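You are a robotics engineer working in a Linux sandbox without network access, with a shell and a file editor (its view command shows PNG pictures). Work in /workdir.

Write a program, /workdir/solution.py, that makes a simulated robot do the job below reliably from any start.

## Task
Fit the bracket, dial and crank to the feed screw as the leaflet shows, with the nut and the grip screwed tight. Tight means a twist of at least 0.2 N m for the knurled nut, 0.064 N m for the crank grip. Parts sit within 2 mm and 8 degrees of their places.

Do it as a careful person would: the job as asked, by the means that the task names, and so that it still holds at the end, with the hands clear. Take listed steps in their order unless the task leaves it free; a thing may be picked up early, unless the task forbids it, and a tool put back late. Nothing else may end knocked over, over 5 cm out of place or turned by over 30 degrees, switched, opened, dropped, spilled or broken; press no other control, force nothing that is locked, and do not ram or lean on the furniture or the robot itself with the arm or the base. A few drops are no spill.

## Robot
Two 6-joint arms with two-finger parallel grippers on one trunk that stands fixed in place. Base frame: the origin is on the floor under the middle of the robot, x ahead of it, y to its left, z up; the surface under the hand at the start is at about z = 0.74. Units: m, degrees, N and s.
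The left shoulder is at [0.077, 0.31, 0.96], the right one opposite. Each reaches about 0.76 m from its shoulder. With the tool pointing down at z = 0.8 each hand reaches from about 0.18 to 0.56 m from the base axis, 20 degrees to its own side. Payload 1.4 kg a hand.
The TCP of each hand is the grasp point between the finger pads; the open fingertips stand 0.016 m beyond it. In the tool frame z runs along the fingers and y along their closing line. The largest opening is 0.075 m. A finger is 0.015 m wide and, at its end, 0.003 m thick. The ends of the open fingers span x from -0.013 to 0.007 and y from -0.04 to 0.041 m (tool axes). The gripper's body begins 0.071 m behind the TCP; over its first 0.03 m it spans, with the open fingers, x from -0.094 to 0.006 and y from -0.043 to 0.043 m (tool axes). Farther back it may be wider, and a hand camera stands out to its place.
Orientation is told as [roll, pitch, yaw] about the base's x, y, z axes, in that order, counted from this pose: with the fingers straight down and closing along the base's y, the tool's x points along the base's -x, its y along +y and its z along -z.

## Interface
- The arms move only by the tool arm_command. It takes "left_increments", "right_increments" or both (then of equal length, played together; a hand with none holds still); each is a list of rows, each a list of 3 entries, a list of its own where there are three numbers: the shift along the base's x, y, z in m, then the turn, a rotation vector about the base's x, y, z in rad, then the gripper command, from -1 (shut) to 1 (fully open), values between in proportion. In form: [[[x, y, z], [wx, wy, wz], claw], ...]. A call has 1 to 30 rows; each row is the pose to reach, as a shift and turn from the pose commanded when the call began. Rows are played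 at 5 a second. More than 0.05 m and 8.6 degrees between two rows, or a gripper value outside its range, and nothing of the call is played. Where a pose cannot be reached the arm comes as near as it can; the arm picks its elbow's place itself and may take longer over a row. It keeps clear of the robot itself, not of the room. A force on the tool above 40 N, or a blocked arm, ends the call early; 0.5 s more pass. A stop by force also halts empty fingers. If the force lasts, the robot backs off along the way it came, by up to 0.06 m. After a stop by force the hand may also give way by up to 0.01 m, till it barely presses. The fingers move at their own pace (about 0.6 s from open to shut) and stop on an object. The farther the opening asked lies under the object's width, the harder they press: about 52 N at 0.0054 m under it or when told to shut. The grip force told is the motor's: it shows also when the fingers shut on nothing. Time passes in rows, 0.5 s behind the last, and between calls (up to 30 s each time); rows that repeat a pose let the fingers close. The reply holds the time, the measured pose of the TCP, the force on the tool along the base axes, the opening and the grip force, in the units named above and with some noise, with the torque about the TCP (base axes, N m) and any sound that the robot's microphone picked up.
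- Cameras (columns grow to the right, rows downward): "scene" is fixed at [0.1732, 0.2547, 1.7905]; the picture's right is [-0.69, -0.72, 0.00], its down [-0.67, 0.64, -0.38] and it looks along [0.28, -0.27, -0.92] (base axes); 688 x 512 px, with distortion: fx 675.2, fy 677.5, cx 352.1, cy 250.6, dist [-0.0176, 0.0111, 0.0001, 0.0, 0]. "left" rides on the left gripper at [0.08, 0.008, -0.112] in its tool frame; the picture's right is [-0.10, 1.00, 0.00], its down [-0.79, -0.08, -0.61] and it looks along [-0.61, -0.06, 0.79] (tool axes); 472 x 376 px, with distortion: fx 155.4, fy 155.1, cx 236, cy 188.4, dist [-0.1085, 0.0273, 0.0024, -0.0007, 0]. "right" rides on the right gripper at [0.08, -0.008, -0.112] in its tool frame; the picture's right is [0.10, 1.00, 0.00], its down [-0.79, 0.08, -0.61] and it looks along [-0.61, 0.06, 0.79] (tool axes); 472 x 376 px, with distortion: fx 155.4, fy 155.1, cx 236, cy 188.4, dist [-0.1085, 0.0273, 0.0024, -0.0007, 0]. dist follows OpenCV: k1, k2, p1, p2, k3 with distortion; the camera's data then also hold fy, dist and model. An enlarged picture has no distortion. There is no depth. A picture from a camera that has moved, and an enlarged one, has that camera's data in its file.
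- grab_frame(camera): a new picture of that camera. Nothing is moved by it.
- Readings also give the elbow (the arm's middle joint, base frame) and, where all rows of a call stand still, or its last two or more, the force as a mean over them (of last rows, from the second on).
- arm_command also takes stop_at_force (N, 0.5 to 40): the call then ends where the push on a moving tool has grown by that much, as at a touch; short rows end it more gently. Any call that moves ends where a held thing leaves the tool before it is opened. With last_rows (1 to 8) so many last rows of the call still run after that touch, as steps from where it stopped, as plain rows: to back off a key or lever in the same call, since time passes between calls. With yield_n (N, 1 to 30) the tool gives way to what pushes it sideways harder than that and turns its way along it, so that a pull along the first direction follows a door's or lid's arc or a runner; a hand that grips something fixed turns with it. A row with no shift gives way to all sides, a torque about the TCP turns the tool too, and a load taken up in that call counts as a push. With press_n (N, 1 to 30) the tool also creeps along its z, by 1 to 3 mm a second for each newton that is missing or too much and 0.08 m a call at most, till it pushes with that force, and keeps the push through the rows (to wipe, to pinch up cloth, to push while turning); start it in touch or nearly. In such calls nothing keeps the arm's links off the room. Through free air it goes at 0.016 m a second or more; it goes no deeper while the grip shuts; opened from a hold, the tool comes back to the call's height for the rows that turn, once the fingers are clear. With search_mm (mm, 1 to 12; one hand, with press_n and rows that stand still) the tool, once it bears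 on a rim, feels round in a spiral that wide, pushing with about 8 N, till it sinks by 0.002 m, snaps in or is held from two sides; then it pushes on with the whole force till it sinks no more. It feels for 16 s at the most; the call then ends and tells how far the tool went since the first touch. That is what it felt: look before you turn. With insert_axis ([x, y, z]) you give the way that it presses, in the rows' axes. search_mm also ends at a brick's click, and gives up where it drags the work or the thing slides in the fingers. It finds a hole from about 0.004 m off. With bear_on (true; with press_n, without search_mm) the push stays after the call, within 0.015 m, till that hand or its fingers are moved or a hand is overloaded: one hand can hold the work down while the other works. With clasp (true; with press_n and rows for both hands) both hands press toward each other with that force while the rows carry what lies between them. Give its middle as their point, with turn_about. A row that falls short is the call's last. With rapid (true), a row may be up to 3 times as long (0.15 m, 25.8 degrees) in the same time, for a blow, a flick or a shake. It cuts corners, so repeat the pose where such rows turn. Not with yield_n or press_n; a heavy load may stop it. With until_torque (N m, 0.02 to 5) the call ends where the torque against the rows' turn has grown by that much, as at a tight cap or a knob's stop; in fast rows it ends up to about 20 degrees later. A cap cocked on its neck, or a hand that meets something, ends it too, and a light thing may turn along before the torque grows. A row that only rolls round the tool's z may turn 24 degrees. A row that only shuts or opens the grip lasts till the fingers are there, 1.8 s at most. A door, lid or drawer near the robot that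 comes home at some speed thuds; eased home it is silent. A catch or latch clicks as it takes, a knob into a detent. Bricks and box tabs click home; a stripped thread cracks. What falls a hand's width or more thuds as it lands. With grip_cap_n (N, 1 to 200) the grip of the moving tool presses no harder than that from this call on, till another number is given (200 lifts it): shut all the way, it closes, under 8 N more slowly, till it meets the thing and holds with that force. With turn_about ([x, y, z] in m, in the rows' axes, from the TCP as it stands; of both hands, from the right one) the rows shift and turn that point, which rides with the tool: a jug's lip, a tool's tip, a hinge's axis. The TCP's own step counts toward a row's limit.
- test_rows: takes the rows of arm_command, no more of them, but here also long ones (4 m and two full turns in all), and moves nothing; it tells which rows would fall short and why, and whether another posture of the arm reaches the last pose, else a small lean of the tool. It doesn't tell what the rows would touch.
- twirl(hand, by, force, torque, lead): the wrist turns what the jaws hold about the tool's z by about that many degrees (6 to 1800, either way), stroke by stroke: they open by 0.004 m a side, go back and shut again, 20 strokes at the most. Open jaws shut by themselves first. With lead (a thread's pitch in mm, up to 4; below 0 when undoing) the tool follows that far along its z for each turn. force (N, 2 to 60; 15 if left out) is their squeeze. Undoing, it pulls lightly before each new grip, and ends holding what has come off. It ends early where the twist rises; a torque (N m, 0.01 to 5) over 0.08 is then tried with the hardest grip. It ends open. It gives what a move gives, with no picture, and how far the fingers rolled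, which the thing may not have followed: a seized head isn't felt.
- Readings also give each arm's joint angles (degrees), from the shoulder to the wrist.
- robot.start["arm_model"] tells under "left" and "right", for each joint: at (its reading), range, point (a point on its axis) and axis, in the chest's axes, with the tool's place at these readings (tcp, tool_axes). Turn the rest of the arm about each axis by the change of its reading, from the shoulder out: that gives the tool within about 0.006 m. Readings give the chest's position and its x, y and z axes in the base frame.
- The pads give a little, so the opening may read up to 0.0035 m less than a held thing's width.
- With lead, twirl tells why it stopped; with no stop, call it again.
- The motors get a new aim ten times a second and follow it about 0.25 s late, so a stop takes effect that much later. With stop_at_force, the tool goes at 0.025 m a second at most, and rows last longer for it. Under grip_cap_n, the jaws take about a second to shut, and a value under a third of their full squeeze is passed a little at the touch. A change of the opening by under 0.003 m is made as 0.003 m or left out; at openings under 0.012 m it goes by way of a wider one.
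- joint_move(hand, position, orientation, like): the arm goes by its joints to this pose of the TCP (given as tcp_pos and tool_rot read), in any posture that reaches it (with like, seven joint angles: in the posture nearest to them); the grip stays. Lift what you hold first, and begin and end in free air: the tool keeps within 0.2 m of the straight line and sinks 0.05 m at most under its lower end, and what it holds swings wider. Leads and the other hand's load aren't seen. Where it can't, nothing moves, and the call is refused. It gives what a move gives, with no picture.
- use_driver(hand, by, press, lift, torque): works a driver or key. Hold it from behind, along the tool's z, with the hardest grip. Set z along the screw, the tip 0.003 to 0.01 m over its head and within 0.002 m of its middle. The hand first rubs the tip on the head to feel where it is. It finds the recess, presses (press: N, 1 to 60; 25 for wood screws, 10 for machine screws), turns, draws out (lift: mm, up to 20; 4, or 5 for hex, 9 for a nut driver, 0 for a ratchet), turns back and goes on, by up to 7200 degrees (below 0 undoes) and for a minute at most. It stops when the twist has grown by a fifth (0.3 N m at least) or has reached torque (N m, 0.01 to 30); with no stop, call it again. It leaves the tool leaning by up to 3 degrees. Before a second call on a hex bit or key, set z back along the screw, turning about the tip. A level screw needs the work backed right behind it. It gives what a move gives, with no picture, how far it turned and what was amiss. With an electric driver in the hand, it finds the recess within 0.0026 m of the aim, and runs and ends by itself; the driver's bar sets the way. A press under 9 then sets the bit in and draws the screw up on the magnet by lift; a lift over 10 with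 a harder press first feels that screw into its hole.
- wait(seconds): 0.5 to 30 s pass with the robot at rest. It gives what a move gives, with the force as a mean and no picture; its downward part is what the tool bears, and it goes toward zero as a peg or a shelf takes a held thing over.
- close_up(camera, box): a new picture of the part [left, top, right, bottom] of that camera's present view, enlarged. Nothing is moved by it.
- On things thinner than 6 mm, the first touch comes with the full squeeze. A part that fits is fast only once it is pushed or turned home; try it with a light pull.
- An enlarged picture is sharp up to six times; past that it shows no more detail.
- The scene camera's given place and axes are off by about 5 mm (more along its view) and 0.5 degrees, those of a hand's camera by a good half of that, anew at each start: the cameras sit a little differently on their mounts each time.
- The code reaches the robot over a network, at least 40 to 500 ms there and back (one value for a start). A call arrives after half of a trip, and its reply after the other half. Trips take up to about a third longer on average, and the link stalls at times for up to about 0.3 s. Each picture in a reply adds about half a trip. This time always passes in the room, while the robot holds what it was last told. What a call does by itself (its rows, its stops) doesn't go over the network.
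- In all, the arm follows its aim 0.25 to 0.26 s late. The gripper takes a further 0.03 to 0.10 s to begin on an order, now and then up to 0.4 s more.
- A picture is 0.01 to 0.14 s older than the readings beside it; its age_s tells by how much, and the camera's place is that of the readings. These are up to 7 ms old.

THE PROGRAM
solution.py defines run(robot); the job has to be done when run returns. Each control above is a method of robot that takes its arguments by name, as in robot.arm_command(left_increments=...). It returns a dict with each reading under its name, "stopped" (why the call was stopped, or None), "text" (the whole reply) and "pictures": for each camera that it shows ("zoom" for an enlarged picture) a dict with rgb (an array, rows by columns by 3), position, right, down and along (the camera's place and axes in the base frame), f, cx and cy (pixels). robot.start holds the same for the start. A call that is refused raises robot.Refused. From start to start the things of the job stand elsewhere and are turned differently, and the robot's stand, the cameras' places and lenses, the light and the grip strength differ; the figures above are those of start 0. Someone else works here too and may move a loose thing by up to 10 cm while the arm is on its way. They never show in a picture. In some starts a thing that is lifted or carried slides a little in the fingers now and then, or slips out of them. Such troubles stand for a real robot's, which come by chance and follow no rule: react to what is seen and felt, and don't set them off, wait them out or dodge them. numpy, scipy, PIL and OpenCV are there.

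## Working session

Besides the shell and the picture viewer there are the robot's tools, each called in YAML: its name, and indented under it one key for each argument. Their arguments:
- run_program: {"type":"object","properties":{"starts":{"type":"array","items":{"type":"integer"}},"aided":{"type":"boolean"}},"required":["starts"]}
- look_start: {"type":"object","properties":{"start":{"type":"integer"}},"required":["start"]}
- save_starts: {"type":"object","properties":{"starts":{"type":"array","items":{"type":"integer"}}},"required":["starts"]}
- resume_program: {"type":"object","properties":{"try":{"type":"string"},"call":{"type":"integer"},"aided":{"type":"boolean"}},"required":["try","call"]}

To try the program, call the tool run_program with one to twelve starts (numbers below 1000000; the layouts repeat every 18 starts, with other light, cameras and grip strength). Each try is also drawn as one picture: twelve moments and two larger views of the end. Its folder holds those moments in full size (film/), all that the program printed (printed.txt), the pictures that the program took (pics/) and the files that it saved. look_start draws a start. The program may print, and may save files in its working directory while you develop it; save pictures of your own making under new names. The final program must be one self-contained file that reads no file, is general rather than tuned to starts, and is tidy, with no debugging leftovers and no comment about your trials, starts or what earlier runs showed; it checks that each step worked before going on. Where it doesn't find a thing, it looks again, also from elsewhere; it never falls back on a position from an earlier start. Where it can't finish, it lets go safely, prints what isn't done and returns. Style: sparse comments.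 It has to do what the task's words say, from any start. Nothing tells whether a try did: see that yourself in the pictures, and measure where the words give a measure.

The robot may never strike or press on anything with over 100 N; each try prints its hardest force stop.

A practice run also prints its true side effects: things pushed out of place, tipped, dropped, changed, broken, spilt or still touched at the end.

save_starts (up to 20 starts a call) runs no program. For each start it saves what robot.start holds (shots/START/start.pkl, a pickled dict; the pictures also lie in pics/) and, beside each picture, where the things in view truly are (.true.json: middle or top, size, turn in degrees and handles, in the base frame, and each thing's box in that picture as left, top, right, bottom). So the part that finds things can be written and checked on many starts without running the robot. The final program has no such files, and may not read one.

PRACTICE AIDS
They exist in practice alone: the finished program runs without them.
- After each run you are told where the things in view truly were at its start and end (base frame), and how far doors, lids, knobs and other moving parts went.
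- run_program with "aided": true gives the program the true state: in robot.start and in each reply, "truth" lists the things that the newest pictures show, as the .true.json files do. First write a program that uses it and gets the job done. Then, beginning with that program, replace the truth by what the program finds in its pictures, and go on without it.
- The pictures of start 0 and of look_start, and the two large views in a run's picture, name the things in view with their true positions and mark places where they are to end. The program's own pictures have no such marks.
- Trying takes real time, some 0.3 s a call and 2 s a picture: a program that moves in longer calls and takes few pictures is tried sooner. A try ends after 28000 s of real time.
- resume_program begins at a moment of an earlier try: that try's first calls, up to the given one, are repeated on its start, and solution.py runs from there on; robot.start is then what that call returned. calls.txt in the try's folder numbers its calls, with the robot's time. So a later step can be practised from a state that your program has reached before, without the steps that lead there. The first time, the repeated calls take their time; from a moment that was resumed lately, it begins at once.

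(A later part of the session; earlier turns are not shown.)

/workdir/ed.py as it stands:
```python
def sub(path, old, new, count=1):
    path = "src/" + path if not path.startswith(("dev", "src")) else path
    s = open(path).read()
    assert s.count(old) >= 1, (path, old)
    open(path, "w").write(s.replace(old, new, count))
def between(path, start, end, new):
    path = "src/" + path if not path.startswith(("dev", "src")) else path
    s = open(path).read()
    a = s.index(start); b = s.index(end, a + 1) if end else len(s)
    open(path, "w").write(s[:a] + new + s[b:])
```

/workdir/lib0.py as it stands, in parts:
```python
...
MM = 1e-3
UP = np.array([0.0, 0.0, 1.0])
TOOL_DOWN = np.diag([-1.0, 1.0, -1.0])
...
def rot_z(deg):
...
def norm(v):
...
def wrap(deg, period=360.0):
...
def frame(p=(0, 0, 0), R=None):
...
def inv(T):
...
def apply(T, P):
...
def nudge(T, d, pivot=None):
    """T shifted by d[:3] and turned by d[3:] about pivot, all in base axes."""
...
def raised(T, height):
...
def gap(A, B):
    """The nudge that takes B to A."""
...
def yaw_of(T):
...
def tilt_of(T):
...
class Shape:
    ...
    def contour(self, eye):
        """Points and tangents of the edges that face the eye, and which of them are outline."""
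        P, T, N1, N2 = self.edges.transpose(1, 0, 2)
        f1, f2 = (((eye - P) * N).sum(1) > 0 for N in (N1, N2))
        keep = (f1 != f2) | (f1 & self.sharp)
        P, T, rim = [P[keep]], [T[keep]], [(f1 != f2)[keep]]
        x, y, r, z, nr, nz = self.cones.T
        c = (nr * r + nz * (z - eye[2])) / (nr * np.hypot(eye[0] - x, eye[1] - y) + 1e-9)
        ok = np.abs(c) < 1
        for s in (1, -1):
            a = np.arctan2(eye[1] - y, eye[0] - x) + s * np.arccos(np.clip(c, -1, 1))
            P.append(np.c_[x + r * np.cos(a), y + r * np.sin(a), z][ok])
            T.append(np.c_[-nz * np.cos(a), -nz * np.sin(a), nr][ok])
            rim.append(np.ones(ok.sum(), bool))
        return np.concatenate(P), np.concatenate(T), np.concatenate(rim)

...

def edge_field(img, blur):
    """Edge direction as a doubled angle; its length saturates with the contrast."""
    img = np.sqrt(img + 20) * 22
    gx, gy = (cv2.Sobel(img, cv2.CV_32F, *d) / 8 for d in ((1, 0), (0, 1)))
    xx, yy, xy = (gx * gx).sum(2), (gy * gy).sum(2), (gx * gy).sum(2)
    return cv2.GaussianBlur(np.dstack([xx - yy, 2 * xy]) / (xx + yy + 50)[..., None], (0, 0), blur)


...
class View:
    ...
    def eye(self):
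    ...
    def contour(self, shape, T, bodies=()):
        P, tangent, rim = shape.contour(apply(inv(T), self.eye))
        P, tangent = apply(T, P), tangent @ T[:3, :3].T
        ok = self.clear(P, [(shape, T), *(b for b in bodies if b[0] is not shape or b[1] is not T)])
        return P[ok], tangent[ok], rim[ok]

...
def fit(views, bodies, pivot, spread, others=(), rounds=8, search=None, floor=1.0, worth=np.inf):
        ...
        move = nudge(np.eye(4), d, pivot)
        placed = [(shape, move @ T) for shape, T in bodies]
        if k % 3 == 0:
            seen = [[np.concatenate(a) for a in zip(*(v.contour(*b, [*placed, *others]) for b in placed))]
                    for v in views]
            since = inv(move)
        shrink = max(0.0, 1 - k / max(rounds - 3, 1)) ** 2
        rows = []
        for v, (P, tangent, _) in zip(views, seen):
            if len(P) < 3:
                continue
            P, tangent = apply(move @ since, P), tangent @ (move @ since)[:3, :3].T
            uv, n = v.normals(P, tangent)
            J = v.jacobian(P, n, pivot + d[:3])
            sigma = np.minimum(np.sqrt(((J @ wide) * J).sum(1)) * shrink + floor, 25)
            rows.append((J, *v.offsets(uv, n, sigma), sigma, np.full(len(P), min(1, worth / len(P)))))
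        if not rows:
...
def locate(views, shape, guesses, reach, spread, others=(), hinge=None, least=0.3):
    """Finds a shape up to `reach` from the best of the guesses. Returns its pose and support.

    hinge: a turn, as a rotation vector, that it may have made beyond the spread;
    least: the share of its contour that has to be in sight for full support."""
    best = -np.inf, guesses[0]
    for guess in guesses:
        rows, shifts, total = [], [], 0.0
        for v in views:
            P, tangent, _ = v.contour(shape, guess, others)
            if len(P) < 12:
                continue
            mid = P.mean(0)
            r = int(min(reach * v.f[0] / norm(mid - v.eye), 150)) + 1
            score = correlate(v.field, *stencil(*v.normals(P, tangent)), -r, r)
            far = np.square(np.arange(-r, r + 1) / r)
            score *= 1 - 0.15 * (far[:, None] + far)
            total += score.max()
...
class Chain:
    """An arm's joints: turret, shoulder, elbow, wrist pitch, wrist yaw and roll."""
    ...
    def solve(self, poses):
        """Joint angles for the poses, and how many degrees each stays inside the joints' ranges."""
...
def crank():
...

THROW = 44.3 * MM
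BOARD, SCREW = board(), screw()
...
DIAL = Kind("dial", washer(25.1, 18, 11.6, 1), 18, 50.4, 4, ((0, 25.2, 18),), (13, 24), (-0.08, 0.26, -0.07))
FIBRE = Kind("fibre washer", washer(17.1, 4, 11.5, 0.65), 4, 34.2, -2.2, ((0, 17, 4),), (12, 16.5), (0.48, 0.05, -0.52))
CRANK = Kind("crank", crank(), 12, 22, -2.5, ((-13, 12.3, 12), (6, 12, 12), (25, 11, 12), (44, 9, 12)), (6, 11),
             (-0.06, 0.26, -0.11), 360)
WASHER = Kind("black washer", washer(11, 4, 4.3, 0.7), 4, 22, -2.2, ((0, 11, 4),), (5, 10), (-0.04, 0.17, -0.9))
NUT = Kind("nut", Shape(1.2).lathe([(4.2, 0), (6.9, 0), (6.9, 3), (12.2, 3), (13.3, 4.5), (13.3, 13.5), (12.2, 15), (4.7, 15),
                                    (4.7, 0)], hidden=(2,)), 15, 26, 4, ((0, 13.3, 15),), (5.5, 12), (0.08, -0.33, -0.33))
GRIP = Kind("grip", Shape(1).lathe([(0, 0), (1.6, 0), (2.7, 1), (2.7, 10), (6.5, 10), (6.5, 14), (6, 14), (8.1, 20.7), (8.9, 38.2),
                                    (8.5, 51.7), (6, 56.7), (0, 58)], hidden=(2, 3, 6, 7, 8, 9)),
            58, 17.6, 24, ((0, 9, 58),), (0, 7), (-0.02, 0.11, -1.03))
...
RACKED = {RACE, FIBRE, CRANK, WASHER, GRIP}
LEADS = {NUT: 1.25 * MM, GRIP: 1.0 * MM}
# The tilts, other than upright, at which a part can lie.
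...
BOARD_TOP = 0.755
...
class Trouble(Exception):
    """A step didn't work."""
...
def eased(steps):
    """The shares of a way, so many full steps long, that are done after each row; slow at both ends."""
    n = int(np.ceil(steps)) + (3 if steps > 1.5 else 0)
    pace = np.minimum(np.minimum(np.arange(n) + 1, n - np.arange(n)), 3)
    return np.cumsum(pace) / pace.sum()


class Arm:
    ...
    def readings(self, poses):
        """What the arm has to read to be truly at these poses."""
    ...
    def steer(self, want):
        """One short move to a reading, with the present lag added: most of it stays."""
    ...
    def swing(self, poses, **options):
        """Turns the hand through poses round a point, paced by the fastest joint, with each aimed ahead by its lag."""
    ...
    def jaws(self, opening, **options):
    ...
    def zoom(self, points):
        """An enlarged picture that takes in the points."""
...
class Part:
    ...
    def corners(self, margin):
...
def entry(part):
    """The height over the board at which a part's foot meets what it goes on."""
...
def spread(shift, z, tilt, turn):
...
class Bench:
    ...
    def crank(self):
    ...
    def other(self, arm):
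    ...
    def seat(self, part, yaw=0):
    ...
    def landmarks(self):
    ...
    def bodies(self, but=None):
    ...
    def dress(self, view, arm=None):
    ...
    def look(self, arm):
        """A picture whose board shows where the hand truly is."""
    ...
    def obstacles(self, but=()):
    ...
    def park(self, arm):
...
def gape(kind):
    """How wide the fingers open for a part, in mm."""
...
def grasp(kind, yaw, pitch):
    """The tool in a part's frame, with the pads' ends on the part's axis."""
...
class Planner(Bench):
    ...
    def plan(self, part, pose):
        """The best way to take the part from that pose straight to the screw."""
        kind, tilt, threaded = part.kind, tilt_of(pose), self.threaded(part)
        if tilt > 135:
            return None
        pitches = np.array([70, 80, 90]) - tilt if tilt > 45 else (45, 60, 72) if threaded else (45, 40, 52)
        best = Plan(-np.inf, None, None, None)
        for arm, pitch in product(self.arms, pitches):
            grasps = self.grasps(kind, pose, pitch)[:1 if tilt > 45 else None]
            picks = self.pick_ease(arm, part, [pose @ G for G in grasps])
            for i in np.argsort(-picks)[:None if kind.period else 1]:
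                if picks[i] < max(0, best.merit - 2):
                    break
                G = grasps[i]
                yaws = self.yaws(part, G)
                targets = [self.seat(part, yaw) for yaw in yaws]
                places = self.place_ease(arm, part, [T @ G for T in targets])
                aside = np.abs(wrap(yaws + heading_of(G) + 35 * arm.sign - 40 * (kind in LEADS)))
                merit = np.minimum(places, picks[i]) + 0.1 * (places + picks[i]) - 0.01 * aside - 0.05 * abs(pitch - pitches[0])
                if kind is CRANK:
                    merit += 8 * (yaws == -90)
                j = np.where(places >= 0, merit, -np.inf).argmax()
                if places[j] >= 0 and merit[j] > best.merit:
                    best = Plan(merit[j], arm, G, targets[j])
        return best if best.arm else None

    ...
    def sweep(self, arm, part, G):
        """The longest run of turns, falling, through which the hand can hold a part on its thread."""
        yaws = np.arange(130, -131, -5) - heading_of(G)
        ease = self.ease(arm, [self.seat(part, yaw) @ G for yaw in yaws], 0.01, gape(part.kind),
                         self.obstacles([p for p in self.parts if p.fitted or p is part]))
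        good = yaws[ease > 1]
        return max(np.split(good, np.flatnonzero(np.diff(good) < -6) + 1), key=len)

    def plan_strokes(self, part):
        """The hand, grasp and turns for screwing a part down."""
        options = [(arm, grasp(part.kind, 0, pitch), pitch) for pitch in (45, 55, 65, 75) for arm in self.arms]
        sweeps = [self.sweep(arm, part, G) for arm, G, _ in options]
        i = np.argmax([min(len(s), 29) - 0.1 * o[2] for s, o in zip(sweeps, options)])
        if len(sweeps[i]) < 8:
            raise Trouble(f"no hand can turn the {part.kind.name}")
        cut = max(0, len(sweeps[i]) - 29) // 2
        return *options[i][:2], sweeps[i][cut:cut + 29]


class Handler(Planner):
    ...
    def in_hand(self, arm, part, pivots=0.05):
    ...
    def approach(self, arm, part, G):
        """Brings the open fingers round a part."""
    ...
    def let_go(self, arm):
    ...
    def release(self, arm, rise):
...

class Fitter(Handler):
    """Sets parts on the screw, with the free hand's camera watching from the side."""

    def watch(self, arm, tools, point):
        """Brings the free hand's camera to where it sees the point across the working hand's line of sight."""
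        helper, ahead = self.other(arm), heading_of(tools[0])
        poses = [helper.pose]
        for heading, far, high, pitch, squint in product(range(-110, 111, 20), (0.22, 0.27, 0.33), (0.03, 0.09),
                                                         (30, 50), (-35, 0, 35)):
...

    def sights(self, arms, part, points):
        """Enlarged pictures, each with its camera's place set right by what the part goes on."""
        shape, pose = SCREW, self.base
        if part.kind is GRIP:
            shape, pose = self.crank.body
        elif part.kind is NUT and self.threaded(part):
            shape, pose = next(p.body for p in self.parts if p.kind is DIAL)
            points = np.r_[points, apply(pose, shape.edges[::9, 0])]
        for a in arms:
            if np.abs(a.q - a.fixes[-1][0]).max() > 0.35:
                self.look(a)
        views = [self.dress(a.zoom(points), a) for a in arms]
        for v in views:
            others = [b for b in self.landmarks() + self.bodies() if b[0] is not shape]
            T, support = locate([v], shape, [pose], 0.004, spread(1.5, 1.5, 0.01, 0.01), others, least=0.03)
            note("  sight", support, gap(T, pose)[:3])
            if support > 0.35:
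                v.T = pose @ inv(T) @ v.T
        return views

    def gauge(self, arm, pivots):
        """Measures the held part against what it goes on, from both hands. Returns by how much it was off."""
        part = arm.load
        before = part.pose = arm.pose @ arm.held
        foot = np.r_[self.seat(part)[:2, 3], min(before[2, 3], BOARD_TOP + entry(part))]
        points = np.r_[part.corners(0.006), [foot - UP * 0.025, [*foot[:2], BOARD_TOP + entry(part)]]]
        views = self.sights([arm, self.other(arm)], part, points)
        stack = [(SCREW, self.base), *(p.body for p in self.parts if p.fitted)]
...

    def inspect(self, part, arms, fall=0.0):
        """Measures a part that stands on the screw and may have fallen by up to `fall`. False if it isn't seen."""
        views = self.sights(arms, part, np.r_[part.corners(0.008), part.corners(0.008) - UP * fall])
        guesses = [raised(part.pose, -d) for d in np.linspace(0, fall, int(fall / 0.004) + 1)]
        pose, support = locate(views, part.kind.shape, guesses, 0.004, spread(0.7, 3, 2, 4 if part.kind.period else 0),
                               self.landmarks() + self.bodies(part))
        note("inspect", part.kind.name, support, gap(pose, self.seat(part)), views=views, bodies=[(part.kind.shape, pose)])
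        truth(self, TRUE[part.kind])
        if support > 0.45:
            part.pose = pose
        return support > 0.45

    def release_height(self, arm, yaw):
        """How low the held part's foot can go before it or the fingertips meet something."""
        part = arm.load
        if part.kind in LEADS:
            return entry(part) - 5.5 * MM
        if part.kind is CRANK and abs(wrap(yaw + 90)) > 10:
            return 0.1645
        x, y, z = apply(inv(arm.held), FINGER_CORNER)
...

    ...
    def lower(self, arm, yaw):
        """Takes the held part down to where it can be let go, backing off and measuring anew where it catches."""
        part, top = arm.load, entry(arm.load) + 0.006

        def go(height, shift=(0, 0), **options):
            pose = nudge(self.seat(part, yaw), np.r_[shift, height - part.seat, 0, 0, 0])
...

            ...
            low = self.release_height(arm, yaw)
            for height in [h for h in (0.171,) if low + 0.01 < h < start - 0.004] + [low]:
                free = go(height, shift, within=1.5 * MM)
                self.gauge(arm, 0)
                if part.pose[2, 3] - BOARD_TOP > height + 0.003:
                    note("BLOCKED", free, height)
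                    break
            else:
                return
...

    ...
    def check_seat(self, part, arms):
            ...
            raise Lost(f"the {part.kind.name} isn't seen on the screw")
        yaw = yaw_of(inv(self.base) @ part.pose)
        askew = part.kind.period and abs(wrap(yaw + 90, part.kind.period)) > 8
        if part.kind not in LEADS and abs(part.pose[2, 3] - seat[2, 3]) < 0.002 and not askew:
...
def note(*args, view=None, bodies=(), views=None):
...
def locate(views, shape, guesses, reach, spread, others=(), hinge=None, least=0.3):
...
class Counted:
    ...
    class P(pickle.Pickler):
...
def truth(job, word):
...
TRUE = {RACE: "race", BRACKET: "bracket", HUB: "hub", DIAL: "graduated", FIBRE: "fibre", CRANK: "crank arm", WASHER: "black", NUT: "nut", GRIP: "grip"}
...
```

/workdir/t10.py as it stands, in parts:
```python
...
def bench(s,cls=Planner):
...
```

```bash
cd /workdir && cp -r src src_v3 && cat > p1.py <<'EOF'
from ed import *
sub("a_geom.py", '''def edge_field(img, blur):''', '''class Group:
    """Several placed shapes that are looked for as one."""

    def __init__(self, bodies):
        self.bodies = bodies

    def contour(self, eye):
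        found = [(T, *shape.contour(apply(inv(T), eye))) for shape, T in self.bodies]
        return [np.concatenate(a) for a in zip(*((apply(T, P), tangent @ T[:3, :3].T) for T, P, tangent in found))]

    def hides(self, eye, P):
        return np.any([shape.hides(apply(inv(T), eye), apply(inv(T), P)) for shape, T in self.bodies], 0)


def edge_field(img, blur):''')
sub("a_geom.py", '''        """Points and tangents of the edges that face the eye, and which of them are outline."""''', '''        """Points and tangents of the edges that face the eye."""''')
sub("a_geom.py", "P, T, rim = [P[keep]], [T[keep]], [(f1 != f2)[keep]]", "P, T = [P[keep]], [T[keep]]")
sub("a_geom.py", "            rim.append(np.ones(ok.sum(), bool))\n", "")
sub("a_geom.py", "return np.concatenate(P), np.concatenate(T), np.concatenate(rim)", "return np.concatenate(P), np.concatenate(T)")
sub("a_geom.py", "P, tangent, rim = shape.contour(", "P, tangent = shape.contour(")
sub("a_geom.py", "return P[ok], tangent[ok], rim[ok]", "return P[ok], tangent[ok]")
sub("a_geom.py", "for v, (P, tangent, _) in", "for v, (P, tangent) in")
sub("a_geom.py", "P, tangent, _ = ", "P, tangent = ", 9)
sub("e_scan.py", "P, tangent, _ = ", "P, tangent = ", 9)

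sub("c_parts.py", '''THROW = 44.3 * MM''', '''@dataclass(frozen=True)
class Thread:
    lead: float
    tight: float            # the twist asked for, N m
    squeeze: float          # N


THROW = 44.3 * MM''')
sub("c_parts.py", "LEADS = {NUT: 1.25 * MM, GRIP: 1.0 * MM}", "THREADS = {NUT: Thread(1.25 * MM, 0.2, 200), GRIP: Thread(1.0 * MM, 0.064, 25)}")
for f in ("g_plan.py", "h_work.py", "i_job.py"):
    sub(f, " in LEADS", " in THREADS", 99)

sub("g_plan.py", '''        ease = self.ease(arm, [self.seat(part, yaw) @ G for yaw in yaws], 0.01, gape(part.kind),
                         self.obstacles([p for p in self.parts if p.fitted or p is part]))
        good = yaws[ease > 1]
''', '''        poses = [self.seat(part, yaw) @ G for yaw in yaws]
        ease = self.ease(arm, poses, 0.01, gape(part.kind), self.obstacles([p for p in self.parts if p.fitted or p is part]))
        rates = np.abs(np.gradient(arm.chain.solve(poses)[0], axis=0)).max(1) / np.radians(5)
        good = yaws[(ease > 1) & (rates < 1.9)]
''')
sub("g_plan.py", '''        options = [(arm, grasp(part.kind, 0, pitch), pitch) for pitch in (45, 55, 65, 75) for arm in self.arms]
''', '''        options = [(arm, frame(np.array([1 + (pitch - 45) / 6, 0, -2]) * MM) @ grasp(part.kind, 0, pitch), pitch)
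                   for pitch in (45, 55, 65, 75) for arm in self.arms]
''')

between("h_work.py", "    def sights(", "    def gauge(", '''    def sights(self, arms, part, points):
        """Enlarged pictures, each with its camera's place set right by the stack and then by what the part goes on."""
        drooping = () if part.kind is GRIP else (CRANK, WASHER)
        stack = [p for p in self.parts if p.fitted and p is not part and p.kind not in drooping]
        whole = Group([(SCREW, np.eye(4)), *((p.kind.shape, inv(self.base) @ p.pose) for p in stack)])
        rest = [(BOARD, self.base), *(p.body for p in self.parts if p.pose is not None and p not in stack)]
        mate = self.crank.body if part.kind is GRIP else (SCREW, self.base)
        around = [b for b in self.landmarks() + self.bodies() if b[0] is not mate[0]]
        if part.kind is NUT:
            points = np.r_[points, [apply(self.base, UP * 0.135)]]
        for a in arms:
            if np.abs(a.q - a.fixes[-1][0]).max() > 0.35:
                self.look(a)
        views = [self.dress(a.zoom(points), a) for a in arms]
        for v in views:
            for (shape, pose), others, reach, loose in [((whole, self.base), rest, 0.004, spread(1.5, 1.5, 0.01, 0.01)),
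                                                        (mate, around, 0.001, spread(0.5, 0.2, 0.01, 0.01))]:
                T, support = locate([v], shape, [pose], reach, loose, others, least=0.02)
                note("  sight", support, gap(T, pose)[:3])
                if support > 0.35:
                    v.T = pose @ inv(T) @ v.T
        return views

''')
between("h_work.py", "    def inspect(", "    def release_height(", '''    def inspect(self, part, arms, fall=0.0):
        """Measures a part that stands on the screw and may have fallen by up to `fall`. False if it isn't seen."""
        views = self.sights(arms, part, np.r_[part.corners(0.008), part.corners(0.008) - UP * fall])
        shape, turn, others = part.kind.shape, 4 if part.kind.period else 0, self.landmarks() + self.bodies(part)
        guesses = [raised(part.pose, -d) for d in np.linspace(0, fall, int(fall / 0.004) + 1)]
        pose, support = locate(views, shape, guesses, 0.004, spread(0.7, 3, 2, turn), others)
        if support < 0.7:
            guesses = [nudge(pose, np.r_[0, 0, 0, rot_z(way)[:, 0] * lean]) for way in range(0, 360, 45) for lean in (0.07, 0.14)]
            cocked = locate(views, shape, guesses, 0.004, spread(2, 3, 3, turn), others)
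            note("  cocked?", support, cocked[1], gap(cocked[0], self.seat(part)))
            if cocked[1] > support + 0.08:
                pose, support = cocked
        note("inspect", part.kind.name, support, gap(pose, self.seat(part)), views=views, bodies=[(part.kind.shape, pose)])
        truth(self, TRUE[part.kind])
        if support > 0.45:
            part.pose = pose
        return support > 0.45

''')
sub("h_work.py", '''            for height in [h for h in (0.171,) if low + 0.01 < h < start - 0.004] + [low]:
                free = go(height, shift, within=1.5 * MM)
                self.gauge(arm, 0)
                if part.pose[2, 3] - BOARD_TOP > height + 0.003:
                    note("BLOCKED", free, height)
                    break
''', '''            for height in [narrows] * (low + 0.004 < narrows < start - 0.004) + [low]:
                free = go(height, shift, within=1.5 * MM)
                self.gauge(arm, 0)
                aside = norm(gap(part.pose, self.seat(part))[:2])
                if part.pose[2, 3] - BOARD_TOP > height + 0.003 or height == low and aside > 0.002:
                    note("BLOCKED", free, height, aside * 1e3)
                    break
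                if height > low and aside > 0.001:
                    go(height, shift)
''')
sub("h_work.py", '''        part, top = arm.load, entry(arm.load) + 0.006
''', '''        part, top = arm.load, entry(arm.load) + 0.006
        narrows = 0.158 if part.kind in (DIAL, FIBRE) else 0.171    # just over where the bore becomes a close fit
''')
between("h_work.py", "        yaw = yaw_of(inv(self.base) @ part.pose)\n        askew", None, '''        yaw, off = yaw_of(inv(self.base) @ part.pose), gap(part.pose, seat)
        askew = part.kind.period and abs(wrap(yaw + 90, part.kind.period)) > 8
        cocked = tilt_of(part.pose) > (7 if part.kind in (CRANK, WASHER) else 4)
        if part.kind not in THREADS and max(norm(off[:2]), abs(off[2])) < 0.002 and not askew and not cocked:
            part.pose, part.fitted = self.seat(part, yaw), True

    def start_thread(self, arm, yaw):
        """Gives the held part a first bit of a turn, so that it stands when let go."""
        part, G = arm.load, inv(arm.held)
        self.park(self.other(arm))
        yaws = self.sweep(arm, part, G)
        turn = float(np.clip(wrap(yaw - yaws[-1] - 90) + 90, 5, 70)) if len(yaws) else 5
        height = self.release_height(arm, yaw) - part.seat
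        poses = [raised(self.seat(part, yaw - t), height - THREADS[part.kind].lead * t / 180) @ G for t in np.linspace(0, turn, 12)]
        arm.swing(poses, hold=1)
        note("start thread", turn, "M", arm.moment, arm.force / 1e3)
        self.let_go(arm)
        arm.swing([raised(T, 0.002) for T in poses[::-1]], hold=1)
        truth(self, TRUE[part.kind])

    def sight_foot(self, arc, part, yaw):
        """By how much the part stands off where the arc has it."""
        arm, foot = arc.arm, arc.foot(yaw)
        arm.held = inv(arm.pose) @ frame(foot, self.base[:3, :3])
        return part.pose[:3, 3] - foot if self.in_hand(arm, part, 0) else np.zeros(3)

    def feel_out(self, part):
        """Takes the open fingers round a part once, noting where it shows and what the bare turn takes."""
        arm, G, yaws = self.plan_strokes(part)
        note("strokes", arm.side, tilt_of(G @ frame(R=TOOL_DOWN)), yaws[0], yaws[-1])
        self.park(self.other(arm))
        height = part.pose[2, 3] - BOARD_TOP - part.seat
        room = arm.room([raised(self.seat(part, yaw) @ G, height + 0.035) for yaw in yaws])
        door = yaws[np.argmax(np.minimum(room, 6) - 0.01 * np.arange(len(yaws)))]
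        part.pose = raised(self.seat(part, door), height)
        self.approach(arm, part, G)
        arc = Arc(arm, G, self.base, yaws, door, part.pose[:3, 3])
        arm.jaws((gape(part.kind) + 6) * MM)
        for i, yaw in enumerate(arc.stops):
            arc.turn(yaw)
            arc.idle[i] = arc.twist()
            arc.feet[i:] += self.sight_foot(arc, part, yaw)
            note(" dry", yaw, arc.idle[i], apply(inv(self.base), arc.feet[i]))
        return arc

    def stroke(self, arc, part):
        """Grips the part and turns it till the arc ends or it resists. Returns the last twist, and the stops passed."""
        arm, kind, thread = arc.arm, part.kind, THREADS[part.kind]
        arc.turn(arc.stops[0], lift=0.003)
        arc.feet += 0.6 * np.clip(self.sight_foot(arc, part, arc.yaw), -0.003, 0.003)
        arm.steer(arm.readings([arc.tool(arc.yaw)])[0])
        arm.jaws(0, grip_cap_n=thread.squeeze)
        if abs(arm.width / MM - kind.width) > 4:
            raise Trouble(f"the fingers missed the {kind.name}")
        for i, yaw in enumerate(arc.stops[1:], 1):
            sink = thread.lead * (arc.yaw - yaw) / 360
            stopped = arc.turn(yaw, sink=sink)
            twist = arc.twist() - arc.idle[i]
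            note("  piece", i, "twist", twist, "w", arm.width * 1e3, gap(arc.tool(yaw), arm.pose), arm.force / 1e3, stopped)
            if stopped or twist > 0.05 + 0.4 * thread.tight:
                arc.feet += UP * sink
                break
        arm.jaws((gape(kind) + 6) * MM)
        return twist, i

    def screw_down(self, part):
        """Turns a part home stroke by stroke, till it resists again and again with the twist asked."""
        kind, thread = part.kind, THREADS[part.kind]
        arc = self.feel_out(part)
        twists = []
        for _ in range(int(0.014 / thread.lead * 360 / np.ptp(arc.stops))):
            twist, passed = self.stroke(arc, part)
            truth(self, TRUE[kind])
            twists = [*twists, twist] if passed == 1 else []
            if len(twists) >= 4:
                break
        arc.turn(arc.door, lift=0.003)
        part.pose = raised(self.seat(part), arc.feet[:, 2].mean() - BOARD_TOP - part.seat)
        seen = self.inspect(part, [arc.arm])
        self.release(arc.arm, 0.035)
        note("twists", twists)
        if not seen or part.pose[2, 3] - BOARD_TOP - part.seat > 0.0018 or max(twists, default=0) < thread.tight:
            raise Trouble(f"the {kind.name} isn't tight yet")
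        part.pose, part.fitted = self.seat(part), True
''')
sub("h_work.py", '''class Fitter(Handler):''', '''class Arc:
    """The way of a hand round a part on its thread, with the turns at which a stroke pauses."""

    def __init__(self, arm, grasp, base, yaws, door, foot):
        self.arm, self.grasp, self.axes = arm, grasp, base[:3, :3]
        self.yaw = self.door = door     # the turn at which the hand can come and go
        self.stops = np.linspace(yaws[0], yaws[-1], int((yaws[0] - yaws[-1]) / 40) + 2)
        self.feet = np.tile(foot, (len(self.stops), 1))     # where the hand finds the part from each
        self.idle = np.zeros(len(self.stops))               # the twist that the joints' friction shows there

    def foot(self, yaw):
        return np.array([np.interp(-yaw, -self.stops, c) for c in self.feet.T])

    def tool(self, yaw):
        return frame(self.foot(yaw), self.axes @ rot_z(yaw)) @ self.grasp

    def turn(self, yaw, lift=0.0, sink=0.0):
        shares = np.linspace(0, 1, int(abs(yaw - self.yaw) / 6) + 2)
        poses = [raised(self.tool(self.yaw + s * (yaw - self.yaw)), lift - s * sink) for s in shares]
        self.yaw, self.feet = yaw, self.feet - UP * sink
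        return self.arm.swing(poses, hold=1)

    def twist(self):
        """The torque on the hand about the part's axis."""
        return self.arm.moment[2] + np.cross(self.arm.pose[:3, 3] - self.foot(self.yaw), self.arm.force)[2]


class Fitter(Handler):''')
EOF
python p1.py && grep -n "LEADS" src/*.py *.py | grep -v "^lib0\|^solution\|^e[0-9]\|^p1" | head; sed -i 's/in LEADS/in THREADS/' t10.py; sh build.sh e0.py; python - <<'EOF'
exec(open('/workdir/lib0.py').read())
print(eased(0.0001), eased(0), eased(1.2))
EOF
python t10.py | grep -o "^[0-9]* \|(first[^)]*)" | paste - - -
```

```text
t10.py:37:        if pl and p.kind in LEADS:
[1.] [] [0.5 1. ]
0 	(first 120; r45 100..-40)	(first 125; r45 90..-50)
1 	(first 75; l45 45..-95)	(first 75; l45 40..-100)
2 	(first 95; r45 85..-25)	(first 105; r45 85..-35)
3 	(first 110; r45 85..-40)	(first 115; r45 85..-45)
4 	(first 120; r45 100..-40)	(first 125; r45 90..-50)
5 	(first 70; l55 15..-75)	(first 60; r55 75..-20)
6 	(first 95; r45 85..-25)	(first 105; r45 85..-35)
7 	(first 95; r45 85..-25)	(first 105; r45 85..-35)
8 	(first 100; l45 30..-100)	(first 105; r45 100..-35)
9 	(first 50; l45 45..-90)	(first 35; l45 35..-85)
10 	(first 95; r55 75..-30)	(first 95; r45 70..-35)
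11 	(first 110; r45 85..-40)	(first 115; r45 85..-45)
12 	(first 95; r45 100..-35)	(first 120; r45 100..-40)
13 	(first 95; r45 85..-25)	(first 105; r45 85..-35)
14 	(first 80; l45 40..-100)	(first 90; l45 30..-100)
15 	(first 85; l45 20..-85)	(first 95; r45 85..-25)
16 	(first 50; l45 35..-85)	(first 70; l45 20..-85)
17 	(first 95; l45 30..-100)	(first 105; r45 100..-35)
```

```bash
cd /workdir && python - <<'EOF'
from ed import *
sub("d_arm.py", "n = int(np.ceil(steps)) + (3 if steps > 1.5 else 0)", "n = int(steps) + (4 if steps > 1.5 else 1)")
EOF
sh build.sh e0.py; python -m pyflakes solution.py 2>&1 | head; cat > t27.py <<'EOF'
from t10 import *
import lib0
class Echo:
    Refused=KeyError; truth={}
    def __init__(s,start): s.start=start; s.n=0; s.t=0; s.last={}
    def arm_command(s,**kw):
        arm=[a for a in s.job.arms if a.side+'_increments' in kw][0]
        rows=kw[arm.side+'_increments']; prev=np.eye(4); s.n+=1; s.t+=len(rows)*.2+.7
        for r in rows:
            T=nudge(np.eye(4),np.r_[r[0],r[1]]); g=gap(T,prev); prev=T
            assert norm(g[:3])<.05 and norm(g[3:])<np.radians(8.6),g
        T=nudge(arm.command,np.r_[rows[-1][0],rows[-1][1]]); q=np.zeros(7); q[Chain.JOINTS]=np.degrees(arm.chain.solve([T])[0][0])
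        w=max((rows[-1][2]+1)/2*.075,s.w); p=arm.side+'_'
        return {p+'tcp_pos':T[:3,3],p+'tool_rot':Rotation.from_matrix(T[:3,:3]@TOOL_DOWN).as_euler('xyz',degrees=True),p+'joint angles':q,p+'grip_width':w,p+'force':[0,0,0],p+'moment':[0,0,.3*(s.t>200 and rows[-1][2]<-.9)],'stopped':None}
for s in (0,5,9):
  for k in (8,9):
    b=bench(s,Job); r=Echo(b.robot.start); r.job=b; b.robot=r
    for a in b.arms: a.robot=r
    for p in b.parts[:k]: p.pose,p.fitted=b.seat(p,-90),True
    p=b.parts[k]; p.pose=raised(b.seat(p),.007 if k==8 else .004); r.w=p.kind.width*MM
    b.look=lambda a:None; b.in_hand=lambda a,p,v=0:True; b.inspect=lambda *a:True
    import io,contextlib
    with contextlib.redirect_stdout(io.StringIO()) as o:
        try: b.screw_down(p); res='ok'
        except Trouble as e: res=e
    print(s,k,res,r.n,r.t)
EOF
python t27.py
```

```text
python3.13: No module named pyflakes
0 8 the nut isn't tight yet 101 245.89999999999995
0 9 the grip isn't tight yet 101 244.49999999999983
5 8 the nut isn't tight yet 106 235.19999999999965
5 9 the grip isn't tight yet 106 241.39999999999995
9 8 the nut isn't tight yet 101 240.69999999999985
9 9 the grip isn't tight yet 101 240.29999999999987
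```

run_program:
  starts: [54,59]
  aided: true

```text
start 54: the program crashed; ended at 583 s after 460 calls; force stops 0; side effects: crank washer is still touched; picture: runs/037_start54/film.png
truly, at the start (base frame, m): thrust race middle [0.365, 0.025, 0.766], turned -90.0 degrees; thrust race middle [0.365, 0.085, 0.766], turned -90.0 degrees; screw bracket middle [0.44, 0.041, 0.765], turned 139.0 degrees; dial hub middle [0.365, 0.239, 0.768], turned -8.0 degrees; graduated dial middle [0.541, 0.21, 0.764], turned -85.0 degrees; fibre washer middle [0.365, -0.195, 0.764], turned -90.0 degrees; crank arm middle [0.48, -0.249, 0.768], turned -90.0 degrees; black washer middle [0.365, -0.26, 0.764], turned -90.0 degrees; knurled nut middle [0.556, -0.176, 0.763], turned -171.0 degrees; crank grip middle [0.48, -0.355, 0.788], turned -90.0 degrees; feed screw middle [0.48, -0.085, 0.845], turned -90.0 degrees; feed screw board middle [0.445, -0.085, 0.758], turned -90.0 degrees
truly, at the end (base frame, m): thrust race middle [0.481, -0.085, 0.876], turned -89.0 degrees; thrust race middle [0.48, -0.085, 0.851], turned -109.0 degrees; screw bracket middle [0.481, -0.085, 0.866], turned 93.0 degrees; dial hub middle [0.48, -0.085, 0.894], turned -37.0 degrees; graduated dial middle [0.481, -0.085, 0.894], turned -111.0 degrees; fibre washer middle [0.481, -0.084, 0.905], turned -74.0 degrees; crank arm middle [0.48, -0.098, 0.913], turned -90.0 degrees; black washer middle [0.48, -0.085, 0.943], turned -70.0 degrees; knurled nut middle [0.556, -0.176, 0.763], turned -171.0 degrees; crank grip middle [0.48, -0.355, 0.788], turned -90.0 degrees; feed screw middle [0.48, -0.085, 0.845], turned -90.0 degrees; feed screw board middle [0.445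, -0.085, 0.758], turned -90.0 degrees; leaflet middle [0.728, -0.051, 0.873], turned -90.0 degrees
Traceback (most recent call last):
  File "solution.py", line 1958, in run
    job.fit(part)
    ~~~~~~~^^^^^^
  File "solution.py", line 1940, in fit
    self.advance(part)
    ~~~~~~~~~~~~^^^^^^
  File "solution.py", line 1906, in advance
    self.slide_on(plan.arm, plan.target)
    ~~~~~~~~~~~~~^^^^^^^^^^^^^^^^^^^^^^^
  File "solution.py", line 1786, in slide_on
    self.lower(arm, yaw)
    ~~~~~~~~~~^^^^^^^^^^
  File "solution.py", line 1749, in lower
    for height in [narrows] * (low + 0.004 < narrows < start - 0.004) + [low]:
                  ~~~~~~~~~~^~~~~~~~~~~~~~~~~~~~~~~~~~~~~~~~~~~~~~~~~
TypeError: can't multiply sequence by non-int of type 'numpy.bool'

start 59: the program crashed; ended at 552 s after 389 calls; force stops 0; side effects: crank fibre is still touched; picture: runs/037_start59/film.png
truly, at the start (base frame, m): thrust race middle [0.465, 0.125, 0.766], turned -90.0 degrees; thrust race middle [0.465, 0.185, 0.766], turned -90.0 degrees; screw bracket middle [0.439, 0.032, 0.765], turned 53.0 degrees; dial hub middle [0.626, 0.231, 0.768], turned -4.0 degrees; graduated dial middle [0.472, 0.302, 0.764], turned 38.0 degrees; fibre washer middle [0.465, -0.095, 0.764], turned -90.0 degrees; crank arm middle [0.58, -0.149, 0.768], turned -90.0 degrees; black washer middle [0.465, -0.16, 0.764], turned -90.0 degrees; knurled nut middle [0.434, -0.309, 0.763], turned 101.0 degrees; crank grip middle [0.58, -0.255, 0.788], turned -90.0 degrees
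truly, at the end (base frame, m): thrust race middle [0.58, 0.015, 0.876], turned -109.0 degrees; screw bracket middle [0.58, 0.015, 0.866], turned 92.0 degrees; dial hub middle [0.58, 0.015, 0.894], turned -43.0 degrees; graduated dial middle [0.58, 0.015, 0.894], turned 47.0 degrees; fibre washer middle [0.581, 0.014, 0.922], turned -79.0 degrees; crank arm middle [0.58, -0.149, 0.768], turned -90.0 degrees; black washer middle [0.465, -0.16, 0.764], turned -90.0 degrees; knurled nut middle [0.434, -0.309, 0.763], turned 101.0 degrees; crank grip middle [0.58, -0.255, 0.788], turned -90.0 degrees; feed screw middle [0.58, 0.015, 0.845], turned -90.0 degrees; feed screw board middle [0.545, 0.015, 0.758], turned -90.0 degrees; leaflet middle [0.815, -0.097, 0.873], turned -89.0 degrees
Traceback (most recent call last):
  File "solution.py", line 1958, in run
    job.fit(part)
    ~~~~~~~^^^^^^
  File "solution.py", line 1940, in fit
    self.advance(part)
    ~~~~~~~~~~~~^^^^^^
  File "solution.py", line 1906, in advance
    self.slide_on(plan.arm, plan.target)
    ~~~~~~~~~~~~~^^^^^^^^^^^^^^^^^^^^^^^
  File "solution.py", line 1786, in slide_on
    self.lower(arm, yaw)
    ~~~~~~~~~~^^^^^^^^^^
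  File "solution.py", line 1749, in lower
    for height in [narrows] * (low + 0.004 < narrows < start - 0.004) + [low]:
                  ~~~~~~~~~~^~~~~~~~~~~~~~~~~~~~~~~~~~~~~~~~~~~~~~~~~
TypeError: can't multiply sequence by non-int of type 'numpy.bool'
```

```bash
cd /workdir && for s in 54 59; do echo == $s; grep "PLAN\|TROUBLE\|BLOCKED\|STOPPED\|SHORT\|TEXT\|strokes\|inspect\|cocked" runs/037_start$s/notes.txt | cut -c1-130; tail -42 runs/037_start$s/notes.txt | cut -c1-150; done
```

```text
== 54
10s PLAN thrust race  right 11.9 pitch 45.0 50.0 31.1
12s inspect thrust race 0.849 [0.3 -0.2 -0.6 0.1 0.3 -20.4] #61 #62
12s PLAN bracket  right 11.6 pitch 45.0 40.5 -5.877
15s inspect bracket 0.724 [-0.0 -0.3 -0.4 0.1 -0.0 92.5] #78 #79
15s PLAN thrust race  left 11.9 pitch 45.0 -40.0 -38.9
18s   cocked? 0.691 0.568 [0.1 0.2 -0.3 -0.5 -2.7 -0.2]
18s inspect thrust race 0.691 [0.0 0.3 -0.1 0.0 0.1 -0.2] #94 #95
18s PLAN hub  right 11.9 pitch 45.0 60.0 31.1
21s inspect hub 0.882 [-0.0 -0.2 -0.1 -0.3 0.3 -30.0] #110 #111
21s PLAN dial  left 9.920 pitch 45.0 -10.000 -38.9
23s inspect dial 0.808 [-0.3 0.3 -0.2 -0.2 0.3 -29.6] #126 #127
23s PLAN fibre washer  right 10.8 pitch 45.0 20.0 31.1
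26s inspect fibre washer 0.852 [-0.3 0.4 -0.2 -0.1 -0.2 9.7] #142 #143
26s PLAN crank  right 15.8 pitch 45.0 91.1 91.1
29s BLOCKED False 0.171 3.083
31s   cocked? 0.669 0.724 [-0.4 0.3 1.1 2.4 4.9 -89.0]
31s inspect crank 0.669 [-0.0 0.0 0.3 2.8 2.0 -89.1] #164 #165
31s PLAN black washer  left 10.8 pitch 45.0 -60.0 -38.9
30s   sight 0.641 [0.5 0.2 1.6]
30s   sight 0.918 [-0.8 -0.3 -0.1]
31s   cocked? 0.669 0.724 [-0.4 0.3 1.1 2.4 4.9 -89.0]
31s inspect crank 0.669 [-0.0 0.0 0.3 2.8 2.0 -89.1] #164 #165
31s    TRUE crank arm [0.0 -13.0 158.0] foot/top [149.0 167.0] tilt 5 yaw -90.0
31s CHECKPOINT p7_0 call 433 t 541.6
31s PLAN black washer  left 10.8 pitch 45.0 -60.0 -38.9
31s travel right [290.0 -430.0 1030.0] [33.1 33.1 140.7]
31s travel left [370.2 -253.0 810.2] [74.1 30.1 30.1]
31s look left 0.812 [1.7 3.9 -1.6 0.4 -0.4 0.3] #166
31s measure black washer 0 (0.451 0.604 0.947) [-114.6 -176.6 7.0] 0.006 -0.000 #167
31s moved [0.8 -1.1 -0.0 -0.0 0.0 -0.0]
31s   glide 0.047 [0.4 -0.8 0.3 -0.6 -0.5 0.2] [0.8 -2.0 -0.5] [-4.0 7.3 2.0]
31s   glide 0.041 [0.7 0.6 -0.8 -0.4 -0.4 0.2] [1.4 -1.3 -1.5] [-1.1 2.3 2.3]
31s   glide 0.034 [0.4 0.3 -0.2 -0.4 -0.4 0.2] [1.7 -0.9 -2.0] [0.7 0.9 1.7]
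31s   glide 0.027 [0.2 0.5 0.3 -0.4 -0.4 0.2] [1.8 -0.3 -1.8] [-1.5 2.0 2.0]
31s   glide 0.020 [0.3 0.1 0.1 -0.4 -0.4 0.2] [2.0 -0.2 -1.8] [0.7 0.7 3.6]
31s held 0.903 [0.4 0.2 0.1 0.1 0.0 -0.0] at [-114.0 -176.4 6.9] 0.042 #168
31s width 21.1 22.5
31s held 0.840 [-0.5 -0.8 0.4 0.1 0.1 -0.0] at [-115.4 -177.7 37.0] 0.310 #169
31s grasp miss [-2.2 0.0 -1.1 -0.4 -0.2 -0.1]
32s travel left [480.1 -76.1 966.9] [41.9 16.4 16.4]
32s look left 0.661 [-1.7 -1.0 1.4 0.1 -0.1 0.0] #170
32s watch 90 1.586 0.994 0.272
32s travel right [314.1 -142.4 955.4] [137.3 110.6 110.6]
32s look right 0.623 [-1.1 1.2 -1.4 0.0 -0.2 -0.1] #171
32s   sight 0.522 [0.3 -0.4 1.0]
32s   sight 0.828 [0.0 0.0 -0.0]
32s   sight 0.788 [-0.4 0.7 0.0]
32s   sight 0.750 [-0.0 -0.0 -0.0]
32s held 0.815 [-0.6 0.6 -0.8 -0.0 -0.0 0.0] at [-6.1 -1.2 200.5] 0.598 #172 #173
32s    TRUE black washer [-6.0 -1.0 202.0] foot/top [200.0 205.0] tilt 0 yaw -70.0
32s   glide 0.207 [0.4 -1.1 0.9 -0.4 -0.7 1.0] [4.9 -0.2 1.3] [-6.1 4.4 -2.0]
32s   glide 0.206 [-0.6 0.8 -2.9 -0.2 -0.4 1.1] [4.3 0.5 -1.7] [-0.1 0.0 2.2]
32s   glide 0.197 [0.0 -0.1 1.6 -0.3 -0.6 1.0] [4.2 0.5 -0.2] [1.1 -0.8 1.5]
32s   glide 0.198 [-0.7 0.1 0.8 -0.2 -0.4 1.0] [3.4 0.6 1.0] [-4.2 4.0 -1.1]
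32s   sight 0.546 [1.4 0.4 1.4]
32s   sight 0.880 [-0.0 0.0 -0.0]
32s   sight 0.781 [-0.2 0.5 -0.0]
32s   sight 0.773 [-0.0 0.0 -0.0]
32s held 0.790 [-1.2 -0.8 -0.5 -0.0 -0.0 0.0] at [-0.1 -0.8 185.5] 0.407 #174 #175
32s    TRUE black washer [0.0 0.0 188.0] foot/top [186.0 190.0] tilt 0 yaw -70.0
== 59
7s PLAN thrust race  left 11.5 pitch 52.0 -20.0 -39.9
10s inspect thrust race 0.920 [-0.2 -0.1 -0.5 -0.1 -0.1 -19.5] #40 #41
11s PLAN bracket  left 11.3 pitch 52.0 -36.2 3.083
14s   cocked? 0.558 0.515 [0.5 0.6 0.9 0.1 -3.9 91.6]
14s inspect bracket 0.558 [0.3 0.2 1.3 0.2 0.4 91.9] #58 #59
14s PLAN thrust race  right 11.6 pitch 52.0 50.0 30.1
16s   cocked? 0.697 0.638 [-0.3 -0.4 -0.2 -0.2 -2.3 -19.4]
16s inspect thrust race 0.697 [-0.1 -0.4 -0.2 -0.2 0.1 -19.4] #74 #75
17s PLAN hub  left 11.5 pitch 52.0 -0.000 -39.9
19s inspect hub 0.878 [0.3 -0.4 0.1 0.0 -0.2 -39.4] #90 #91
19s PLAN dial  left 9.219 pitch 45.0 -40.0 -29.9
22s inspect dial 0.841 [0.1 0.2 -0.3 0.3 0.2 10.0] #109 #110
23s PLAN fibre washer  left 10.7 pitch 45.0 -40.0 -29.9
25s BLOCKED True 0.152 2.801
24s   sight 0.731 [-0.1 -0.3 0.0]
24s   sight 0.826 [0.2 0.2 0.6]
24s   sight 0.779 [0.1 0.2 0.1]
25s held 0.855 [-0.2 -0.7 -0.6 0.0 0.1 -0.0] at [-0.7 -0.0 184.0] 0.369 #120 #121
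25s    TRUE fibre washer [-0.0 0.0 186.0] foot/top [184.0 188.0] tilt 0 yaw -79.0
25s   glide 0.191 [2.1 0.1 0.2 -0.2 -0.7 -1.1] [0.8 -0.5 5.1] [8.0 -3.5 1.3]
25s   glide 0.191 [-0.7 -0.2 -4.1 0.1 -0.4 -1.3] [0.3 -0.7 0.6] [-0.5 1.4 1.2]
25s   glide 0.187 [-0.2 0.3 0.2 0.1 -0.3 -1.2] [-0.0 -0.3 0.8] [1.5 -0.2 2.0]
25s   glide 0.181 [0.5 -0.7 1.6 -0.0 -0.5 -1.3] [0.4 -1.0 2.2] [2.5 -1.2 2.5]
25s   glide 0.180 [-0.8 -0.3 -1.5 0.2 -0.2 -1.3] [-0.4 -1.3 0.6] [0.4 -0.1 2.0]
25s   glide 0.174 [0.8 0.4 0.1 0.1 -0.3 -1.2] [0.3 -0.8 0.4] [2.6 0.3 1.6]
25s   glide 0.170 [-0.2 -0.7 -0.1 0.1 -0.3 -1.3] [0.1 -1.4 0.2] [-2.3 2.1 1.3]
25s   sight 0.857 [1.4 1.4 -0.5]
25s   sight 0.839 [-0.2 -0.2 -0.0]
25s   sight 0.762 [0.5 0.2 0.4]
25s   sight 0.000 [0.0 0.0 0.0]
25s held 0.932 [-0.8 -0.6 1.4 0.0 0.0 -0.0] at [-0.8 0.1 158.9] 0.321 #122 #123
25s    TRUE fibre washer [-0.0 0.0 161.0] foot/top [159.0 163.0] tilt 0 yaw -79.0
25s   glide 0.167 [-0.4 0.2 -0.9 0.2 -0.2 -1.3] [-0.0 -1.1 -0.3] [-0.1 -0.1 2.5]
25s   glide 0.164 [-2.0 0.7 -1.4 0.3 0.1 -1.3] [-2.0 -0.3 -1.8] [-0.4 -0.3 3.3]
25s   glide 0.164 [-4.3 2.8 -1.2 0.9 1.2 -1.2] [-6.4 2.6 -2.8] [5.4 -2.9 4.2]
25s   glide 0.164 [-2.3 0.8 -1.2 1.3 2.1 -1.3] [-8.8 3.6 -3.7] [6.9 -3.2 2.2]
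25s   glide 0.164 [-1.9 0.8 -1.0 1.5 2.3 -1.1] [-9.9 4.4 -4.5] [6.7 -3.2 3.1]
25s   sight 0.816 [1.2 1.9 -0.1]
25s   sight 0.786 [-0.1 -0.1 0.0]
25s   sight 0.745 [0.4 0.1 0.3]
25s   sight 0.000 [0.0 0.0 0.0]
25s held 0.857 [0.3 -0.6 -0.4 -0.0 -0.0 -0.0] at [2.3 -1.7 153.0] 2.764 #124 #125
25s    TRUE fibre washer [3.0 -2.0 155.0] foot/top [152.0 158.0] tilt 3 yaw -79.0
25s BLOCKED True 0.152 2.801
25s   glide 0.165 [0.8 -0.8 2.8 1.1 1.7 -1.2] [-7.2 3.8 -1.0] [5.6 -3.7 0.1]
25s   glide 0.167 [4.7 -2.4 4.3 0.5 0.4 -1.2] [-2.3 1.3 3.9] [-0.4 0.0 -2.8]
25s   glide 0.181 [-0.5 -0.3 -6.0 0.7 0.9 -1.3] [-2.4 0.8 -1.6] [-6.4 3.3 -0.9]
25s   glide 0.176 [1.1 -1.3 -0.4 0.3 0.1 -1.3] [-1.4 -0.4 -2.2] [-1.0 -0.2 1.5]
25s   glide 0.174 [0.7 -0.1 1.4 0.3 0.0 -1.2] [-0.7 -0.5 -0.4] [-6.2 3.8 -0.6]
25s   glide 0.176 [-1.1 1.3 -0.8 0.5 0.4 -1.1] [-1.7 0.9 -0.9] [-8.3 3.7 -0.4]
25s   sight 0.878 [1.1 0.8 -0.3]
25s   sight 0.861 [-0.1 -0.2 -0.0]
26s   sight 0.748 [0.5 0.1 0.4]
26s   sight 0.716 [-0.1 0.2 0.1]
26s held 0.883 [0.3 1.1 0.2 0.0 0.1 -0.0] at [1.1 -0.3 164.9] 0.620 #126 #127
26s    TRUE fibre washer [1.0 -1.0 167.0] foot/top [165.0 169.0] tilt 1 yaw -79.0
```

```bash
cd /workdir && python mont.py /tmp/m.png 2 0.9 runs/037_start59/dbg/122.jpg runs/037_start59/dbg/123.jpg runs/037_start59/dbg/124.jpg runs/037_start59/dbg/125.jpg; grep -A16 "PLAN fibre" runs/037_start59/notes.txt | cut -c1-130; grep -B24 "BLOCKED" runs/037_start54/notes.txt | cut -c1-130
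```

```text
23s PLAN fibre washer  left 10.7 pitch 45.0 -40.0 -29.9
23s travel right [290.0 -430.0 1030.0] [134.7 134.7 140.7]
23s travel left [462.3 -91.9 810.2] [42.4 25.1 30.5]
23s look left 0.581 [1.0 1.3 -0.2 0.0 -0.0 -0.1] #111
23s measure fibre washer 0 (0.572 0.892) [-114.5 -110.6 7.0] 0.011 -0.000 #112
23s moved [0.5 -0.9 0.0 -0.0 -0.0 0.0]
23s   glide 0.039 [1.4 -2.1 1.2 -0.0 0.0 -0.2] [-1.4 -0.6 -0.3] [-0.4 -0.3 2.7]
23s   glide 0.031 [1.0 -0.7 2.2 -0.2 -0.1 -0.1] [-0.2 -1.4 1.8] [-3.0 4.3 1.3]
23s   glide 0.027 [0.2 -0.0 -0.6 -0.2 -0.1 -0.1] [0.1 -1.3 1.0] [-3.7 3.9 1.8]
23s   glide 0.019 [-0.3 -0.1 1.1 -0.2 -0.1 -0.2] [-0.2 -1.3 1.7] [-4.5 3.1 2.3]
23s held 0.700 [0.3 -0.2 0.6 -0.1 -0.1 -0.0] at [-114.1 -111.0 7.4] 0.214 #113
23s   glide 0.020 [0.4 0.7 0.7 -0.2 -0.2 -0.1] [0.2 -0.5 2.8] [-0.4 0.3 0.8]
23s held 0.731 [-0.4 -0.8 0.9 -0.0 0.0 -0.0] at [-114.6 -111.7 8.0] 0.266 #114
23s width 32.8 24.4
23s held 0.865 [-0.3 -0.3 0.4 0.1 0.1 0.0] at [-113.7 -112.4 38.8] 0.709 #115
23s grasp miss [-1.2 -0.0 -1.3 0.2 -0.2 0.1]
24s travel left [576.6 17.2 967.4] [37.3 19.1 19.1]
28s   sight 0.858 [-0.0 0.0 0.0]
28s   sight 0.635 [0.3 0.1 0.9]
28s   sight 0.609 [0.0 -0.1 0.0]
28s held 0.730 [0.5 -1.9 -1.0 -0.6 -0.0 0.0] at [-3.1 0.3 200.9] 1.403 #150 #151
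28s    TRUE crank arm [-2.0 -14.0 208.0] foot/top [201.0 214.0] tilt 1 yaw -89.0
28s   glide 0.207 [1.0 2.6 1.3 1.4 -0.4 -0.3] [3.4 1.3 0.9] [-4.0 -0.3 -1.8]
28s   glide 0.205 [-0.5 0.0 -1.3 1.3 -0.1 -0.5] [3.0 1.7 0.2] [-1.5 -1.1 -0.3]
28s   glide 0.199 [-0.5 -0.8 0.4 1.3 -0.2 -0.5] [2.5 1.1 1.0] [1.0 0.1 0.7]
28s   sight 0.739 [-0.7 0.6 0.9]
28s   sight 0.800 [0.1 -0.1 -0.0]
28s   sight 0.668 [0.4 0.0 0.8]
28s   sight 0.661 [-0.0 -0.1 -0.0]
28s held 0.784 [0.2 -0.6 0.7 0.6 0.0 -0.0] at [0.6 -0.1 186.7] 0.791 #152 #153
28s    TRUE crank arm [1.0 -14.0 193.0] foot/top [186.0 199.0] tilt 1 yaw -90.0
28s   glide 0.196 [0.3 -2.1 -1.9 0.7 -0.3 -0.6] [2.6 -0.9 -0.4] [-0.8 -1.2 0.7]
28s   glide 0.192 [0.9 -1.3 -1.8 -0.1 -0.8 -0.6] [3.6 -2.2 -2.1] [3.9 -1.0 4.9]
28s   glide 0.191 [1.0 -2.0 -4.5 -1.2 -1.0 -0.6] [4.8 -4.2 -6.6] [0.4 -2.6 7.6]
28s   glide 0.190 [0.3 -2.7 -3.2 -2.3 -1.1 -0.6] [5.3 -7.0 -10.0] [-0.6 -2.5 10.7]
28s   sight 0.710 [0.1 0.3 -0.4]
28s   sight 0.864 [0.2 -0.3 -0.2]
28s   sight 0.619 [0.6 1.4 1.0]
28s   sight 0.682 [0.1 0.0 0.1]
29s held 0.660 [-0.8 -0.5 1.6 0.0 -0.0 -0.0] at [-1.1 2.9 181.0] 2.479 #154 #155
29s    TRUE crank arm [0.0 -10.0 187.0] foot/top [179.0 195.0] tilt 3 yaw -90.0
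29s BLOCKED False 0.171 3.083
```

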